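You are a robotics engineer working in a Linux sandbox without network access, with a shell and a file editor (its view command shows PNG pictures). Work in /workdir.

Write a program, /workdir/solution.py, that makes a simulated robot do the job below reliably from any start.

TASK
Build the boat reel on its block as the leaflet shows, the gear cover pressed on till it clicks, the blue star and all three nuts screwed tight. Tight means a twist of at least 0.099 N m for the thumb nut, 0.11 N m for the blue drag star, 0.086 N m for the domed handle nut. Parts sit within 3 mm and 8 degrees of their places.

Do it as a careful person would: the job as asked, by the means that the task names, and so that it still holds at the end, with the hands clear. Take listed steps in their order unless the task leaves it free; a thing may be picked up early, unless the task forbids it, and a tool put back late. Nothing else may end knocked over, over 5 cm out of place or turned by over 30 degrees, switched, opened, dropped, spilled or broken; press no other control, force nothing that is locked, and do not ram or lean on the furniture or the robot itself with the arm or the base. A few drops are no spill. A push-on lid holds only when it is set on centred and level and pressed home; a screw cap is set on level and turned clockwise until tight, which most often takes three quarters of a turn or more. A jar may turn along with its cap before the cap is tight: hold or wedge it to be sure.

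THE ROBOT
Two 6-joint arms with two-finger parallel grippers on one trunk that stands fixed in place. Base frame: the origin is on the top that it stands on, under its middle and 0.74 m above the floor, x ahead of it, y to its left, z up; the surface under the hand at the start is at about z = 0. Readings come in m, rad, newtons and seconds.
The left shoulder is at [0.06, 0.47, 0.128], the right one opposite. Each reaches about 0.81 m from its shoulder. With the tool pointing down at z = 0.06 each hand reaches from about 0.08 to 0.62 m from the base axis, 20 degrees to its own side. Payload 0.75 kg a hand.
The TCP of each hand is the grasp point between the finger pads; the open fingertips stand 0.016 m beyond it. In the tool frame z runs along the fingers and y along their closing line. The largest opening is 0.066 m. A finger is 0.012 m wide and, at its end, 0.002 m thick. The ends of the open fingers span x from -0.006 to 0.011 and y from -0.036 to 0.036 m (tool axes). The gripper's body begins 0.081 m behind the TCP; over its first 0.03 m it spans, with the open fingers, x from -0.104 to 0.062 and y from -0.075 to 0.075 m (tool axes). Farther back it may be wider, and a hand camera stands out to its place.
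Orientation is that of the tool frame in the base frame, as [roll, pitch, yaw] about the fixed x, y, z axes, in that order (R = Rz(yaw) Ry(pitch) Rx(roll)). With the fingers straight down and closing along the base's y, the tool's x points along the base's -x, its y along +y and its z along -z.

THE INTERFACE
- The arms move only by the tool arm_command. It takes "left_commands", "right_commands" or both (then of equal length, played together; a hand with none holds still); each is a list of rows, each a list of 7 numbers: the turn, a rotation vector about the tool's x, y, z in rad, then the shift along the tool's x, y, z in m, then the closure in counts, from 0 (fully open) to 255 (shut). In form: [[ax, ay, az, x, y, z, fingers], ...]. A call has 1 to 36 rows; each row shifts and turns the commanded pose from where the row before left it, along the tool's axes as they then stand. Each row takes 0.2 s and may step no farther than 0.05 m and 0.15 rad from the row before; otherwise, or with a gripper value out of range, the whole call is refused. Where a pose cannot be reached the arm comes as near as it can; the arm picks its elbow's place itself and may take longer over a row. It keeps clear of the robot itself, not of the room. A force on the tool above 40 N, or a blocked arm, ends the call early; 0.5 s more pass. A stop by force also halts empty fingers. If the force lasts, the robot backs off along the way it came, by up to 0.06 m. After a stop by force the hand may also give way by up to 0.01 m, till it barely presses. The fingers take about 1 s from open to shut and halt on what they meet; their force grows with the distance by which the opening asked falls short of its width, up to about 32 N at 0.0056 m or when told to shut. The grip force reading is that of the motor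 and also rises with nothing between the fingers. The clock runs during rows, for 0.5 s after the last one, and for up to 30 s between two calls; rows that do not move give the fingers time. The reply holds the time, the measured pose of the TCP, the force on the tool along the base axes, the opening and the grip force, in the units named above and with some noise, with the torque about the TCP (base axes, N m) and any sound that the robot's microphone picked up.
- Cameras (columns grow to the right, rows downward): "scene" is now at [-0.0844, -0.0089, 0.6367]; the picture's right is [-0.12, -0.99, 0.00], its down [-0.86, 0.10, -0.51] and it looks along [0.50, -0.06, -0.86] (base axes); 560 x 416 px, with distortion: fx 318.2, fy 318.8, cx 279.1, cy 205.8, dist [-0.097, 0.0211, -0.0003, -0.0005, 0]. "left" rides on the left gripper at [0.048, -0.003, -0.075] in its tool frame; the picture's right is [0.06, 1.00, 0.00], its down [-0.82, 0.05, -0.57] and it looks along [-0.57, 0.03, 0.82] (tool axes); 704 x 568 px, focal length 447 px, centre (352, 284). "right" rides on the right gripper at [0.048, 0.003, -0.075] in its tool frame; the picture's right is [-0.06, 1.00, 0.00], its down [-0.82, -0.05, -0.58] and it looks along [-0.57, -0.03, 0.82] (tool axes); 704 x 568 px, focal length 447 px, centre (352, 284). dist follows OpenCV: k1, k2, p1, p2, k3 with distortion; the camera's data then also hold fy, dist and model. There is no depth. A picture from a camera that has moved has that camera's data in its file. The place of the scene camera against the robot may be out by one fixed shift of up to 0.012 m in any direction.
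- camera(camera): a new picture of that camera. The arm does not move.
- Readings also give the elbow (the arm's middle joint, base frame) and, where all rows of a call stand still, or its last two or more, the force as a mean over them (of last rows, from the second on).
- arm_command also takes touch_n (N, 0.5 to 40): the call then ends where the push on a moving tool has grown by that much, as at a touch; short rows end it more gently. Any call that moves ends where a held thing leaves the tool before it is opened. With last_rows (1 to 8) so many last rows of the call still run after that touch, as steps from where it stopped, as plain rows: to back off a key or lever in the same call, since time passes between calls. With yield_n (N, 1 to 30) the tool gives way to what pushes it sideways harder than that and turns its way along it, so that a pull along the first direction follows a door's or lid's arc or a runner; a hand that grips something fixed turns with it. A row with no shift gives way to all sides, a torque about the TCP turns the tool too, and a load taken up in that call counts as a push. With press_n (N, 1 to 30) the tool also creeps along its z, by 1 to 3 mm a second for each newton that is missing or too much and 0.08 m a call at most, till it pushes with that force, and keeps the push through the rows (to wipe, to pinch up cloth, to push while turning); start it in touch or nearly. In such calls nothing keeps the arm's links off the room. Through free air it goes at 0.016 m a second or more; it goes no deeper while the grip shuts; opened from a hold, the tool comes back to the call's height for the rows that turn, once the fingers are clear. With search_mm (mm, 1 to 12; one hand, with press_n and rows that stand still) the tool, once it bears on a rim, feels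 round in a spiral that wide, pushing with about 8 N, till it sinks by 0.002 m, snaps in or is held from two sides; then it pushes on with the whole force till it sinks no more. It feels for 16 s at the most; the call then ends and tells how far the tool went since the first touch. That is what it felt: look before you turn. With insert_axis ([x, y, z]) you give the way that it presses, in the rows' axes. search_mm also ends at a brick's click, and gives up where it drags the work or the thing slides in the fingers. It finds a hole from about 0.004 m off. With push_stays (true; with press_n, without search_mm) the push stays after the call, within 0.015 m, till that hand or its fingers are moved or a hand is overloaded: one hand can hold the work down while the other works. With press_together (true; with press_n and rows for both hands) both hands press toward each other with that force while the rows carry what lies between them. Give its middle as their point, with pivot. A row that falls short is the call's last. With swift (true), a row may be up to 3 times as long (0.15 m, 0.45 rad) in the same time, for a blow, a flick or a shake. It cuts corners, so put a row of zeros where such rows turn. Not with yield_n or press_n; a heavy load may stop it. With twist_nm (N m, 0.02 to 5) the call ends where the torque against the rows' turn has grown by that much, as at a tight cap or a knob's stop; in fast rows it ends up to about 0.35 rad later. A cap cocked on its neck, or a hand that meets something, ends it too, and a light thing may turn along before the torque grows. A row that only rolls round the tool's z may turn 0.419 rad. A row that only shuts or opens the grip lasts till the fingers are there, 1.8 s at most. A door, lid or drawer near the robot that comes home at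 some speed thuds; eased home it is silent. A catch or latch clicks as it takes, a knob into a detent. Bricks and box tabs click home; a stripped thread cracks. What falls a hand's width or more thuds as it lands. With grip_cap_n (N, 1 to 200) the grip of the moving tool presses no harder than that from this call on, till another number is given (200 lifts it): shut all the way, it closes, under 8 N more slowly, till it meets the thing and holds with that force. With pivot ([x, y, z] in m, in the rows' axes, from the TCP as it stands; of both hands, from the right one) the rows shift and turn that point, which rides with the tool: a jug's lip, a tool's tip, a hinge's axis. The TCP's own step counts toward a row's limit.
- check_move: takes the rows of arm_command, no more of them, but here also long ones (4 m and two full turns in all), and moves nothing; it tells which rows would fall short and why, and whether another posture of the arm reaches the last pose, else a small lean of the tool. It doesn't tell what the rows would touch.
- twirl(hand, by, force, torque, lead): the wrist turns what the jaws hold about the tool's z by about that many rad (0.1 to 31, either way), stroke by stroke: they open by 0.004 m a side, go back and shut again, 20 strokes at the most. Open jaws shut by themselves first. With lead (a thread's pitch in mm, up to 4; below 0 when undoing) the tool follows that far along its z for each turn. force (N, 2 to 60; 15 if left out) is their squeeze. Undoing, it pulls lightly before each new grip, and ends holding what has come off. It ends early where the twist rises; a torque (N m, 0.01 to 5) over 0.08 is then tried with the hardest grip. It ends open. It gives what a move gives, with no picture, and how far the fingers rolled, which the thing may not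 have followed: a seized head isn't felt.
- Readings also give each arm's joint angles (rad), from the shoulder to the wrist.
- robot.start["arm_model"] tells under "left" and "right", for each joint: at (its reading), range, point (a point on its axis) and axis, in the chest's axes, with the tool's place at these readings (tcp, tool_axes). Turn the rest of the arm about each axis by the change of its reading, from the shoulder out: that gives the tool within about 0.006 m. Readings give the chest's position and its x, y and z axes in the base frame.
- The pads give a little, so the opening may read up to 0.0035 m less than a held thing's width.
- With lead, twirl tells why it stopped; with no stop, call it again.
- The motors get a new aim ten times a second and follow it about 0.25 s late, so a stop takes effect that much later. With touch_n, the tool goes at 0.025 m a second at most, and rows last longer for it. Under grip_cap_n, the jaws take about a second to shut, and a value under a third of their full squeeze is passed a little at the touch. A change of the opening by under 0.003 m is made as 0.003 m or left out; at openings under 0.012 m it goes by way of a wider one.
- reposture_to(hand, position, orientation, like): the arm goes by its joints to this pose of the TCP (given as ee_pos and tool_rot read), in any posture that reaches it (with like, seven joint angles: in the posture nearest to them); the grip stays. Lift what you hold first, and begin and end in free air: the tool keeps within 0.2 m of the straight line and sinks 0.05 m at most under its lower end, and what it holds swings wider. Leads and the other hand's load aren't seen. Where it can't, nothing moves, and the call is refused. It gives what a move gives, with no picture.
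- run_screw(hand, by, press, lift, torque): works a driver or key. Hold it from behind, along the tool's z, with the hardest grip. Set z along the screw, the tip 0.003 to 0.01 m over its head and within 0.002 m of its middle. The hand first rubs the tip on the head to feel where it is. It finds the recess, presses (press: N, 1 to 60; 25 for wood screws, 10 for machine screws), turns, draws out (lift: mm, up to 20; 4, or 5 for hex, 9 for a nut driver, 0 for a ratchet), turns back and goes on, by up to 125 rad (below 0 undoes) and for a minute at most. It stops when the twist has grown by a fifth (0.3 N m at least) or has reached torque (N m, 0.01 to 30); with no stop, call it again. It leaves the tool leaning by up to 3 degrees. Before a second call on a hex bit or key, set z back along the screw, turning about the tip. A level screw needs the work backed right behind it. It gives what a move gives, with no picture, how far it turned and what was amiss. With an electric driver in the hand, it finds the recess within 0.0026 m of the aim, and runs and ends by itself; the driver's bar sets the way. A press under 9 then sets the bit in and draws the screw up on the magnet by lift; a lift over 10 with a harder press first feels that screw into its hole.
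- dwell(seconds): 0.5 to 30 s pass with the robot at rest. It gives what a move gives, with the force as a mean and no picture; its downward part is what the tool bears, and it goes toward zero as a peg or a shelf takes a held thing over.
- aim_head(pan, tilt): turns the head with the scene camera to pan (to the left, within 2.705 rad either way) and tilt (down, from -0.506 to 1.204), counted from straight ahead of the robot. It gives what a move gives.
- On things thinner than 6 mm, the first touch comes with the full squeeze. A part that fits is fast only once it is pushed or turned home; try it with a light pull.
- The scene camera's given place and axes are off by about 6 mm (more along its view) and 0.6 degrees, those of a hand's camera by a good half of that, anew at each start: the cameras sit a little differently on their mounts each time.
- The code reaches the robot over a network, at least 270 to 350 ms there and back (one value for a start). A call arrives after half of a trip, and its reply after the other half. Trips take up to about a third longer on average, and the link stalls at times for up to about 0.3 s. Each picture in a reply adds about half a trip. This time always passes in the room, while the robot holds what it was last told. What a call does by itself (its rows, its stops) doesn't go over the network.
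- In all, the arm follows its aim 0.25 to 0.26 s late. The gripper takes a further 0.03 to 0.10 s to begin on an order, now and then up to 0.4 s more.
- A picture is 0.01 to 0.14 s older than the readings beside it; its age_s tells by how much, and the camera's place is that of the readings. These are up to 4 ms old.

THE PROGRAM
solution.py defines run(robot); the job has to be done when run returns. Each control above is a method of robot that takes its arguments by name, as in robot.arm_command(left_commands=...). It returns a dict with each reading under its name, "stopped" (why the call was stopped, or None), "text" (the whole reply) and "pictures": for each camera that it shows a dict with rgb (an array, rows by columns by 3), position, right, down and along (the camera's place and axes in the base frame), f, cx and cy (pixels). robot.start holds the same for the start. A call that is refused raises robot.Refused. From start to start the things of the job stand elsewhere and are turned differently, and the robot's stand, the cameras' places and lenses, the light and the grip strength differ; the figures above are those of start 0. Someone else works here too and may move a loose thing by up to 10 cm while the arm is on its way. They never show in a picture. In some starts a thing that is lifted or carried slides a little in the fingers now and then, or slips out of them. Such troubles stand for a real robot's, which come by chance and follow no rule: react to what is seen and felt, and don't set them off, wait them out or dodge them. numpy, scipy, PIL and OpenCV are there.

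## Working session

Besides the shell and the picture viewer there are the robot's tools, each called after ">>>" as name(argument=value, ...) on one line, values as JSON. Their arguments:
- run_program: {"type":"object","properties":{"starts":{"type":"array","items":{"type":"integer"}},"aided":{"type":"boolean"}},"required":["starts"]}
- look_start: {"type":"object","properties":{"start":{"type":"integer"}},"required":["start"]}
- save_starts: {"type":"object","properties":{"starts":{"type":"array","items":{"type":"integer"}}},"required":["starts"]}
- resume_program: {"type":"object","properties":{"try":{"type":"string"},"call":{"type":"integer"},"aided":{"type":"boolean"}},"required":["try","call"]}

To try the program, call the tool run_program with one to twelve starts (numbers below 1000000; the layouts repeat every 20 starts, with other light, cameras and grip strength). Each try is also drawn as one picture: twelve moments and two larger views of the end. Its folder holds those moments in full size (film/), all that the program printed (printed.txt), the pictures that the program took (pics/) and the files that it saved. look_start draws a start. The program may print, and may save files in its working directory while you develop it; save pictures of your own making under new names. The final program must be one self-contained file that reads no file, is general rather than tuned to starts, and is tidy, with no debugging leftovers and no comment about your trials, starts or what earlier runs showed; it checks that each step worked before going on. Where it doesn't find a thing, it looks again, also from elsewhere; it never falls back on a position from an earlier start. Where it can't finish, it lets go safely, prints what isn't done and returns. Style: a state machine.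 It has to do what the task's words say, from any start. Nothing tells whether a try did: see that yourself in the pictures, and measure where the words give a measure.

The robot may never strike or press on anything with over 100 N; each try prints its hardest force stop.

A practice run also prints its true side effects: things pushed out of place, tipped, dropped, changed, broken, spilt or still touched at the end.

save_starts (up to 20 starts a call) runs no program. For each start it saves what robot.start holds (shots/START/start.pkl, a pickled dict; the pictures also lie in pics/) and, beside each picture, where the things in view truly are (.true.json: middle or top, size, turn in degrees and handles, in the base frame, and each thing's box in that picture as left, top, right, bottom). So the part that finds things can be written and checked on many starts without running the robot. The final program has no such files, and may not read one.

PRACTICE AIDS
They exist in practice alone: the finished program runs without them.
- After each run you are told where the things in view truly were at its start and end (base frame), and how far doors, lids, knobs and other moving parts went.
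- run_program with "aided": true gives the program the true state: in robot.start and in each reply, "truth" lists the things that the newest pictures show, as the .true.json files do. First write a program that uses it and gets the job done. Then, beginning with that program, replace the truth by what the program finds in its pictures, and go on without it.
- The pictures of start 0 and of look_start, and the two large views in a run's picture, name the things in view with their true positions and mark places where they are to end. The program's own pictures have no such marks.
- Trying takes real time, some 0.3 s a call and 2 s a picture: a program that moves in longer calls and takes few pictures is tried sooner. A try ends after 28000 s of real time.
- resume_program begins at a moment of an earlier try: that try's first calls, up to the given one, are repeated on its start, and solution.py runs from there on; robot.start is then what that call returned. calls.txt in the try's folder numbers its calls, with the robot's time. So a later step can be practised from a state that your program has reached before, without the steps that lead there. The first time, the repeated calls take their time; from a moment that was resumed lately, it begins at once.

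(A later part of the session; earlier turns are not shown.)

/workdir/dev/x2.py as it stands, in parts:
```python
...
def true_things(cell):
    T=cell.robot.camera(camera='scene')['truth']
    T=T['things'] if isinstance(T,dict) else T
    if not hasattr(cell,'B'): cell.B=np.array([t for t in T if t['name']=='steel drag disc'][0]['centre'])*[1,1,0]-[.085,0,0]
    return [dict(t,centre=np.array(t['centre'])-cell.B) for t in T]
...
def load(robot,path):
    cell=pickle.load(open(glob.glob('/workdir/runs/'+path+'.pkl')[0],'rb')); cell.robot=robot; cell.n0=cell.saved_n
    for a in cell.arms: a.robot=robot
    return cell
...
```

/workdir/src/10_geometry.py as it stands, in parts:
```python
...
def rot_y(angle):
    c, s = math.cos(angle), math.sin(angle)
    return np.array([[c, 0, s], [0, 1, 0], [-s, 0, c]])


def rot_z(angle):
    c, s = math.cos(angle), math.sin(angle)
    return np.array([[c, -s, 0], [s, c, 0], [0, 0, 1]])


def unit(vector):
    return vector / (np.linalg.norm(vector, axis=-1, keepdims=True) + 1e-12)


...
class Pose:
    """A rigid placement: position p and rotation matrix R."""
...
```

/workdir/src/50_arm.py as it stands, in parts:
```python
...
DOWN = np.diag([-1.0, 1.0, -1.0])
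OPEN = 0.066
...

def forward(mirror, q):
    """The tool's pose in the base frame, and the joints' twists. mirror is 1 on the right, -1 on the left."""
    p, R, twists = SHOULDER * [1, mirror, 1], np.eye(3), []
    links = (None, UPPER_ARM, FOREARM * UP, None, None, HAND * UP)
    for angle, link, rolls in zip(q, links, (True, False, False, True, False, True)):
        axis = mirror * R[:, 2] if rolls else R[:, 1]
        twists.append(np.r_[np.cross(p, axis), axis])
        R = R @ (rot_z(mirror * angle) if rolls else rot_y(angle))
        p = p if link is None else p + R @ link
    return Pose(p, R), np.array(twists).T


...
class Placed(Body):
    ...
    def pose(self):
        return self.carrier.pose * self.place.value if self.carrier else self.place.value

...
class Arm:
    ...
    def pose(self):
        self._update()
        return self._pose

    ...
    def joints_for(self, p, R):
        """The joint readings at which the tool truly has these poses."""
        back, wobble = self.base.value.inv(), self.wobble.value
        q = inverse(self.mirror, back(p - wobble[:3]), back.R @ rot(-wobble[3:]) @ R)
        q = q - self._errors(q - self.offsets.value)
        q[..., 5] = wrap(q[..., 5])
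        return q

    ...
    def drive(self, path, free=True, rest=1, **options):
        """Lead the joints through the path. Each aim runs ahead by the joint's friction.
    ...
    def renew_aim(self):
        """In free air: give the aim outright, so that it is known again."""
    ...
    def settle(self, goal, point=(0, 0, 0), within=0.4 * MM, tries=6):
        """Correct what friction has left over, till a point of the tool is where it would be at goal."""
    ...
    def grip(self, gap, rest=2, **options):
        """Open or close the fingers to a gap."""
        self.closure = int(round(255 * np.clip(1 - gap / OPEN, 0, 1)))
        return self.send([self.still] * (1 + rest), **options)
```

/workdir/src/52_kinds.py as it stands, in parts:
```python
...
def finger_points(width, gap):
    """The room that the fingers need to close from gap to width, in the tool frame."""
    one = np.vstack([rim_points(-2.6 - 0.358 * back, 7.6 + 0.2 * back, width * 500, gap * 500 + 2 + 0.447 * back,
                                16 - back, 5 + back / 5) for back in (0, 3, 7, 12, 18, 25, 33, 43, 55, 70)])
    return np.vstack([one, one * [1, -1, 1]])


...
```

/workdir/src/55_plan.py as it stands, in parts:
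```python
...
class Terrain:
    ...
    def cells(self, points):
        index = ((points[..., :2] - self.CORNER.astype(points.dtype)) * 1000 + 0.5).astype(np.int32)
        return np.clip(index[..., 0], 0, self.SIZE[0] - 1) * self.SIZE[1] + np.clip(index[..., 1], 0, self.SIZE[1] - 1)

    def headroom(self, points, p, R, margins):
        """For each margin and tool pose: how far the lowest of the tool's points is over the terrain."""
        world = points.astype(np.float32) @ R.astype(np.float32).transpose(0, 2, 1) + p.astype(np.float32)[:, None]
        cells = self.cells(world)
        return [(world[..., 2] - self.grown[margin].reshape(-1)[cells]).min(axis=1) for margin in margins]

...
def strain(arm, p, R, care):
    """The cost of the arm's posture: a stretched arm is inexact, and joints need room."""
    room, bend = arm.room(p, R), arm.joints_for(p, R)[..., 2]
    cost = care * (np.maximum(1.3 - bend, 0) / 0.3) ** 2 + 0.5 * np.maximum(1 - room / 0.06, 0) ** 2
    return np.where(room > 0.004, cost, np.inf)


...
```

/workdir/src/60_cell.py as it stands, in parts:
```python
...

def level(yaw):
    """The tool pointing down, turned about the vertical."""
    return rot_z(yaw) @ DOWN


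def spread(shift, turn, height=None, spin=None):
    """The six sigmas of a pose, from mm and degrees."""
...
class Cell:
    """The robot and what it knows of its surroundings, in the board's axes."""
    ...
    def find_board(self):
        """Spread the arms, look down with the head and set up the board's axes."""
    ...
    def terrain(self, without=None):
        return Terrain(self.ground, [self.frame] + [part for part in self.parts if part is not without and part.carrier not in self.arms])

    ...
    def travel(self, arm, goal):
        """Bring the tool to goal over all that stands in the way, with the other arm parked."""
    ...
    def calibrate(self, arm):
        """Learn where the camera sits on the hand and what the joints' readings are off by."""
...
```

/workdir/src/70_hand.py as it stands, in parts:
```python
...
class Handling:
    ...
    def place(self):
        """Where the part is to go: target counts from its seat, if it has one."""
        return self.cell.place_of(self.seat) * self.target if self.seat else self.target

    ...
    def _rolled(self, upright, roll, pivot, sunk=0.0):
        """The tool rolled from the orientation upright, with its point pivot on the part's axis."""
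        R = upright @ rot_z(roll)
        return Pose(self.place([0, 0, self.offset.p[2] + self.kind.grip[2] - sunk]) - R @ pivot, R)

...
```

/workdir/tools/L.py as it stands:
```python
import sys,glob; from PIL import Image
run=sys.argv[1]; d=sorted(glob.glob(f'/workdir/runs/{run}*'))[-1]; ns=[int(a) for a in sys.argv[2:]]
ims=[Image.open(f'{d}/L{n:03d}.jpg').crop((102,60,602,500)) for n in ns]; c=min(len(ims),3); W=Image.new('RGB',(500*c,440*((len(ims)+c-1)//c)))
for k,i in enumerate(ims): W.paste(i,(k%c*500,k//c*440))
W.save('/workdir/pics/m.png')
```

```bash
cd /workdir; awk '/# drag star/,/# domed nut/' runs/027_start11/log.txt | cut -c1-150 | grep -v "gripped" | sed 's/tip \[.*\]//' ; awk '/# domed nut/,0' runs/027_start11/log.txt | head -7 | cut -c1-150; ls runs/027_start11/film | tail -3; ls runs/027_start11/L*.jpg | tail -1
```

```text
# drag star
  pick : t=1302 gap 41.5 Mz -0.03 Fz -6 part [-100.91 -195.51   46.03] tilt 0.9 yaw -75.6  
  centre 25.0: t=1327 gap 41.4 Mz 0.02 Fz 2 part [ 0.02 -0.07 25.25] tilt 0.3 yaw 0.4  
   right q [ 1.26  0.36  1.29  0.05  1.56 -2.47] lean 1.2
  lower 18.0: t=1331 gap 41.4 Mz 0.04 Fz 4 part [ 0.29 -0.26 16.96] tilt 0.2 yaw 0.1  
  lower 14.5: t=1333 gap 41.4 Mz 0.02 Fz 2 part [ 0.16 -0.48 16.63] tilt 0.2 yaw -0.0  
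  lower 7.5: t=1336 gap 41.4 Mz 0.08 Fz 4 part [ 0.21 -0.09  8.72] tilt 0.2 yaw -0.1  
  lower 8.0: t=1338 gap 41.4 Mz -0.02 Fz -2 part [0.25 0.18 7.64] tilt 0.2 yaw -0.1  
  stroke 4.89: t=1347 gap 41.2 Mz 0.10 Fz 4 part [0.25 0.18 6.87] tilt 0.2 yaw 79.6  
  stroke 4.89: t=1376 gap 41.5 Mz 0.09 Fz 2 part [0.2  0.12 5.66] tilt 0.6 yaw 159.7  
  stroke 4.89: t=1402 gap 41.4 Mz 0.11 Fz 2 part [0.2  0.12 4.85] tilt 0.5 yaw -122.4  
  stroke 4.89: t=1433 gap 41.0 Mz 0.07 Fz 0 part [0.18 0.1  4.04] tilt 0.4 yaw -44.6  
  stroke 4.89: t=1460 gap 41.2 Mz 0.05 Fz 3 part [0.14 0.04 3.17] tilt 0.5 yaw 32.8  
  stroke 4.90: t=1493 gap 41.0 Mz 0.06 Fz 0 part [0.11 0.02 2.41] tilt 0.1 yaw 111.0  
  stroke 4.60: t=1518 gap 40.9 Mz 0.04 Fz -0 part [0.09 0.16 1.69] tilt 0.1 yaw -157.6  
  stroke 3.63: t=1544 gap 41.2 Mz -0.27 Fz 0 part [0.01 0.21 0.97] tilt 0.4 yaw -7.1  stopped in row 26 (right hand): the torque g
  proof: t=1546 gap 41.2 Mz 0.21 Fz -6 part [0.01 0.21 0.97] tilt 0.4 yaw -7.1  
  proof: t=1549 gap 41.2 Mz 0.22 Fz -5 part [0.01 0.21 0.97] tilt 0.4 yaw -7.1  
  proof: t=1551 gap 41.2 Mz 0.20 Fz -5 part [0.01 0.21 0.97] tilt 0.4 yaw -7.1  
  proof: t=1554 gap 41.2 Mz 0.21 Fz -6 part [0.01 0.21 0.97] tilt 0.4 yaw -7.1  
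  left: t=1559 gap 56.2 Mz 0.00 Fz -7 part [0.09 0.11 0.82] tilt 0.4 yaw -13.2  
  frame [-0.32 -0.9  -0.  ] -0.2
  TRUE drag star [  1. -25. 131.] [0.126, 0.135] yaw -1.0 tilt 0 
== checkpoint s10 call 649 /workdir/runs/027_start11
# crank
  pick : t=1582 gap 15.8 Mz -0.03 Fz -7 part [  79.2  -149.84   44.71] tilt 1.1 yaw 0.2  
  centre 12.5: t=1614 gap 15.8 Mz -0.03 Fz -3 part [-0.28 -0.05 11.66] tilt 0.5 yaw 0.1  
   right q [1.27 0.36 1.29 0.05 1.55 2.85] lean 0.8
  lower 5.5: t=1618 gap 15.8 Mz 0.01 Fz 7 part [-1.16 -0.54 10.24] tilt 0.3 yaw -0.1  
  press 6.0: t=1624 gap 15.8 Mz 0.01 Fz -2 part [ 0.13  1.89 -0.92] tilt 0.5 yaw -0.3  stopped in row 2 (right hand): it sank a
  lower 2.0: t=1624 gap 15.8 Mz 0.01 Fz -2 part [ 0.13  1.89 -0.92] tilt 0.5 yaw -0.3  stopped in row 2 (right hand): it sank a
  left: t=1628 gap 23.8 Mz 0.01 Fz -6 part [-0.2   0.61  0.36] tilt 2.2 yaw -0.3  
  frame [-0.25 -0.84 -0.  ] -0.2
  TRUE crank [  0. -25. 151.] [0.137, 0.164] yaw 89.0 tilt 0 
== checkpoint s11 call 687 /workdir/runs/027_start11
# domed nut
# domed nut
  pick : t=1655 gap 14.6 Mz -0.17 Fz -9 part [ -46.21 -110.74   38.58] tilt 0.9 yaw -98.7 tip [ -46.15 -110.37   46.46] 
  stage
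  lower -0.5: t=1665 gap 14.6 Mz 0.22 Fz 5 part [ 0.64  0.37 -0.89] tilt 0.1 yaw -0.2 tip [0.47 0.36 7.68] 
  pick : t=1689 gap 14.2 Mz 0.00 Fz -7 part [ 38.92 -72.87  37.25] tilt 0.7 yaw 15.0 tip [ 39.43 -72.65  40.47] 
  centre 8.5: t=1702 gap 14.2 Mz 0.01 Fz 2 part [-0.21 -0.02  8.99] tilt 0.5 yaw -0.1 tip [ 0.36  0.01 11.81] 
   right q [1.27 0.35 1.29 0.05 1.54 1.79] lean 0.9
09_1432s.png
10_1922s.png
11_1940s.png
runs/027_start11/L193.jpg
```

```bash
cd /workdir; python tools/L.py 027_start11 150 153 160 175 185 193; awk '/# domed nut/,0' runs/027_start11/log.txt | sed -n '7,14p' | cut -c1-150
```

```text
   right q [1.27 0.35 1.29 0.05 1.54 1.79] lean 0.9
  lower 1.5: t=1706 gap 14.2 Mz 0.01 Fz 10 part [-0.2  -0.18  4.26] tilt 0.3 yaw 0.0 tip [ 0.39 -0.15  7.07] 
  lower 3.0: t=1708 gap 14.2 Mz 0.10 Fz 11 part [-0.21 -0.17  4.26] tilt 0.2 yaw -0.1 tip [ 0.38 -0.14  7.07] 
  stroke 1.01: t=1710 gap 14.2 Mz 0.05 Fz 3 part [-0.21 -0.17  4.1 ] tilt 0.2 yaw -57.8 tip [ 0.13 -0.43  7.03] 
  gripped: t=1726 gap 14.6 Mz -0.02 Fz -0 part [-0.38 -0.1   4.24] tilt 0.7 yaw -57.9 tip [-0.86 -0.29  5.92] 
  stroke 4.89: t=1738 gap 14.0 Mz 0.06 Fz -0 part [-0.38 -0.11  3.46] tilt 0.7 yaw 21.9 tip [ 0.89 -0.9   5.72] 
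  gripped: t=1754 gap 14.4 Mz 0.01 Fz 1 part [-0.41 -0.15  3.48] tilt 1.3 yaw 21.9 tip [-0.73 -0.58  5.77] 
  stroke 4.90: t=1766 gap 14.0 Mz 0.06 Fz 0 part [-0.42 -0.16  2.7 ] tilt 1.3 yaw 101.3 tip [ 0.69 -0.93  5.49] 
```

View /workdir/pics/m.png

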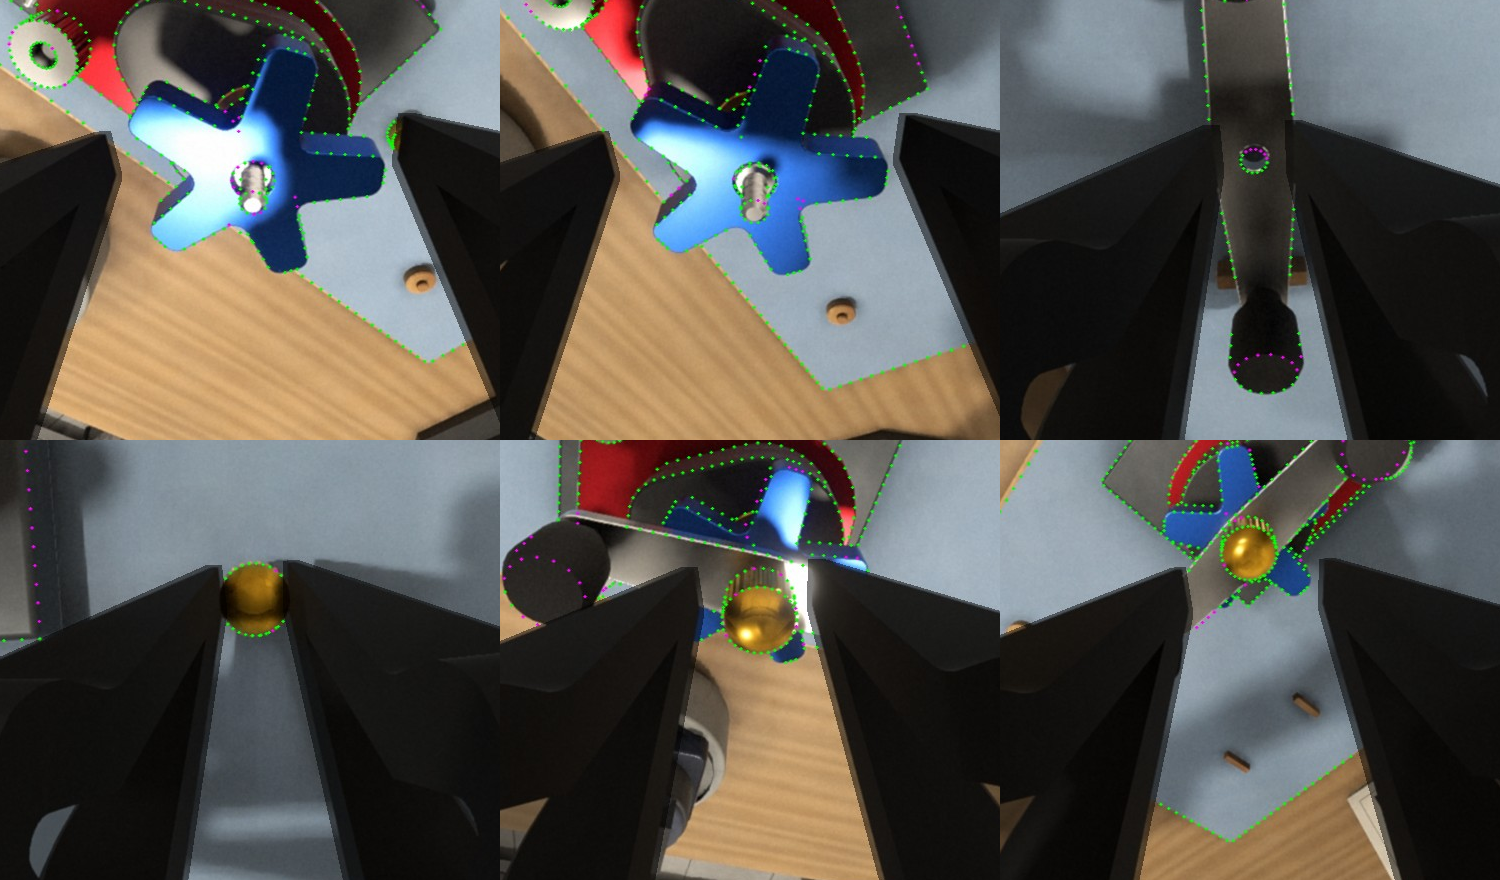

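```bash
cd /workdir; ls -l --time-style=full-iso runs/027_start11/{cal.pkl,s12.pkl} | cut -c30-; cat > dev/job.py <<'E'
def job(robot):
    cell=load(robot,'027_start13/s3'); h=cell.h; arm,part=h.arm,h.part; VERBOSE[0]=0
    upright=rot_z(0)@arm.pose.R@rot_z(-arm.mirror*arm.q[5]); arm.renew_aim(); print('lean',math.acos(-upright[2,2])/DEG)
    def yaw(): return [t['yaw'] for t in true_things(cell) if t['name']=='thumb nut' and abs(t['centre'][0]+.082)<.01]
    print(yaw())
    for depth,roll0,x in ((5,-2,.5),(1,-2,.5),(8,-2,.5),(5,-.5,.5),(5,1,.5),(5,-2,2.5),(-1.5,-2,1.5)):
        pivot=np.array([x*MM,0,TIP-depth*MM]); out=[]
        for tq in (.12,.16,.2,.24,.28,.33):
            if not arm.aim_known: arm.renew_aim()
            arm.go(h._rolled(upright,roll0,pivot)); arm.settle(h._rolled(upright,roll0,pivot),pivot,.6*MM,3); arm.grip(0); g=arm.gap; q=arm.q[5]
            poses=[h._rolled(upright,r,pivot) for r in roll0+np.arange(1,8)*.144]
            r=arm.drive([arm.joints_for(p.p,p.R) for p in poses],free=False,rest=0,twist_nm=tq); stop=r['stopped']
            out.append('%.2f:%s%.2f%s'%(tq,'S' if stop else '-',abs(arm.q[5]-q),'CRACK' if 'heard' in r['text'] else '')); arm.grip(.026,0)
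            if not stop: break
        print(depth,roll0,x,'gap %.1f'%(g*1e3),*out,yaw())
E
```

```text
5512 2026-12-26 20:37:47.517693633 +0000 runs/027_start11/cal.pkl
7386 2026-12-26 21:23:49.385569601 +0000 runs/027_start11/s12.pkl
```

>>> resume_program(try="027_start13", call=312, aided=true)

```text
start 13: the program ran to its end; ended at 1042 s after 152 calls; force stops 0; side effects: none; picture: runs/028_start13/film.png
truly, at the start (base frame, m): spool with yellow line middle [0.119, 0.318, 0.02], turned -23.0 degrees; side plate middle [0.24, 0.178, 0.053], turned -90.0 degrees; steel pinion middle [0.279, 0.072, 0.021], turned 127.0 degrees; brass main gear middle [0.33, 0.17, 0.019], turned -90.0 degrees; black drag disc middle [0.325, 0.085, 0.023], turned -90.0 degrees; steel drag disc middle [0.325, 0.0, 0.023], turned -90.0 degrees; brass spacer sleeve middle [0.397, -0.097, 0.008], turned 11.0 degrees; crank handle middle [0.32, -0.15, 0.034], turned -90.0 degrees; thumb nut middle [0.137, 0.157, 0.022], turned 97.0 degrees; thumb nut middle [0.377, 0.12, 0.022], turned -165.0 degrees; black gear cover middle [0.217, -0.332, 0.011], turned 64.0 degrees; blue drag star middle [0.14, -0.196, 0.026], turned -90.0 degrees; domed handle nut middle [0.153, -0.342, 0.007], turned 0.0 degrees; boat reel frame middle [0.18, -0.008, 0.061], turned -90.0 degrees; boat reel board middle [0.24, 0.0, 0.013], turned -90.0 degrees; boat reel leaflet middle [0.529, -0.017, 0.133], turned -91.0 degrees
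truly, at the end (base frame, m): spool with yellow line middle [0.18, 0.0, 0.063], turned 90.0 degrees; side plate middle [0.179, -0.012, 0.117], turned -90.0 degrees; brass main gear middle [0.33, 0.17, 0.019], turned -90.0 degrees; black drag disc middle [0.325, 0.085, 0.023], turned -90.0 degrees; steel drag disc middle [0.325, 0.0, 0.023], turned -90.0 degrees; crank handle middle [0.32, -0.15, 0.034], turned -90.0 degrees; thumb nut middle [0.202, 0.023, 0.1], turned 59.0 degrees; thumb nut middle [0.158, 0.023, 0.1], turned -32.0 degrees; black gear cover middle [0.217, -0.332, 0.011], turned 64.0 degrees; blue drag star middle [0.14, -0.197, 0.026], turned -90.0 degrees; domed handle nut middle [0.153, -0.342, 0.007], turned 0.0 degrees; boat reel frame middle [0.18, -0.008, 0.061], turned -90.0 degrees; boat reel board middle [0.24, 0.0, 0.013], turned -90.0 degrees; boat reel leaflet middle [0.529, -0.017, 0.133], turned -91.0 degrees
```

```bash
cd /workdir; cat $(ls -d runs/* | tail -1)/log.txt
```

```text
lean 7.510533377051341
[-22.0]
5 -2 0.5 gap 14.3 0.12:S0.04 0.16:-0.98 [-25.0]
1 -2 0.5 gap 14.0 0.12:S0.85 0.16:S0.05 0.20:-0.98 [-27.0]
8 -2 0.5 gap 14.0 0.12:S0.10 0.16:S0.09 0.20:S0.12 0.24:-0.99 [-28.0]
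5 -0.5 0.5 gap 15.1 0.12:S0.19 0.16:S0.21 0.20:S0.22 0.24:-0.98 [-28.0]
5 1 0.5 gap 14.8 0.12:S0.27 0.16:S0.28 0.20:-1.00 [-29.0]
5 -2 2.5 gap 14.3 0.12:S0.10 0.16:S0.11 0.20:S0.15 0.24:S0.94 0.28:-0.97 [-30.0]
-1.5 -2 1.5 gap 14.0 0.12:S0.12 0.16:S0.14 0.20:S0.96 0.24:S0.97 0.28:-0.97 [-32.0]
```

```bash
cd /workdir; cat >> src/55_plan.py <<'E'


def vantage(arm, terrain, point, distance, shun=()):
    """The cost and the tool pose of a good view of the point from that far, unlike the views from the eyes in shun."""
    mount = arm.camera.place.value
    R = np.array([level(yaw * DEG) @ rot_y(lean * DEG) for yaw in range(0, 360, 15) for lean in (-10, 0, 10, 20, 30)])
    p = point - R @ mount([0, -0.1 * distance, distance])
    sights = unit(p + R @ mount.p - point)
    cost = strain(arm, p, R, 0.3) + 4 * (1 - sights[:, 2]) + 0.15 * np.abs(arm.joints_for(p, R) - arm.q).sum(axis=1)
    for eye in shun:
        cost += 3 * np.exp((sights @ unit(eye - point) - 1) / 0.1)
    rays = point + np.linspace(0.015, distance, 30)[:, None, None] * sights
    cost += 3 * (terrain.grown[6].reshape(-1)[terrain.cells(rays)] > rays[..., 2] + 10 * MM).any(axis=0)
    cost[terrain.headroom(np.vstack([HAND_POINTS, finger_points(OPEN, OPEN)]), p, R, (12,))[0] < 25 * MM] = np.inf
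    return cost.min(), Pose(p[np.argmin(cost)], R[np.argmin(cost)])
E
python - <<'E'
p='/workdir/src/60_cell.py'; s=open(p).read()
f='''def level(yaw):
    """The tool pointing down, turned about the vertical."""
    return rot_z(yaw) @ DOWN


'''
s=s.replace(f,'')
open(p,'w').write(s)
p='/workdir/src/50_arm.py'; s=open(p).read()
s=s.replace('def forward(mirror, q):',f+'def forward(mirror, q):')
open(p,'w').write(s)
E
cat > dev/job.py <<'E'
def job(robot):
    t0=time.time(); cell=Cell(robot); scene=cell.find_board(); T=true_things(cell); VERBOSE[0]=0; views=[]
    def keep(v,tag): views.append((tag,cv2.imencode('.png',np.clip(v.rgb,0,255).round().astype(np.uint8))[1],v.f,v.centre,v.pose.p,v.pose.R,np.packbits(v.free)))
    scene.pose=cell.head.pose; keep(scene,'scene')
    def lk(cell,arm): v=_look(cell,arm); keep(v,'look'); return v
    Cell.look=lk
    for arm in cell.arms:
        cell.calibrate(arm); ter=cell.terrain()
        for x,y in ((.13,.07),(.36,.06),(.36,.28),(.15,.27)):
            c,g=vantage(arm,ter,cell.base([x,-arm.mirror*y,0]),.27); print(arm.side,x,y,c)
            if np.isfinite(c): cell.travel(arm,g); keep(_look(cell,arm),'survey')
    T+=[t for t in true_things(cell) if not any(o['name']==t['name'] and np.linalg.norm(o['centre']-t['centre'])<.01 for o in T)]
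    pickle.dump((T,views,cell.base.p,cell.base.R),open('survey.pkl','wb')); print('real',time.time()-t0,'cpu',time.process_time())
E
```

```text
(no output)
```

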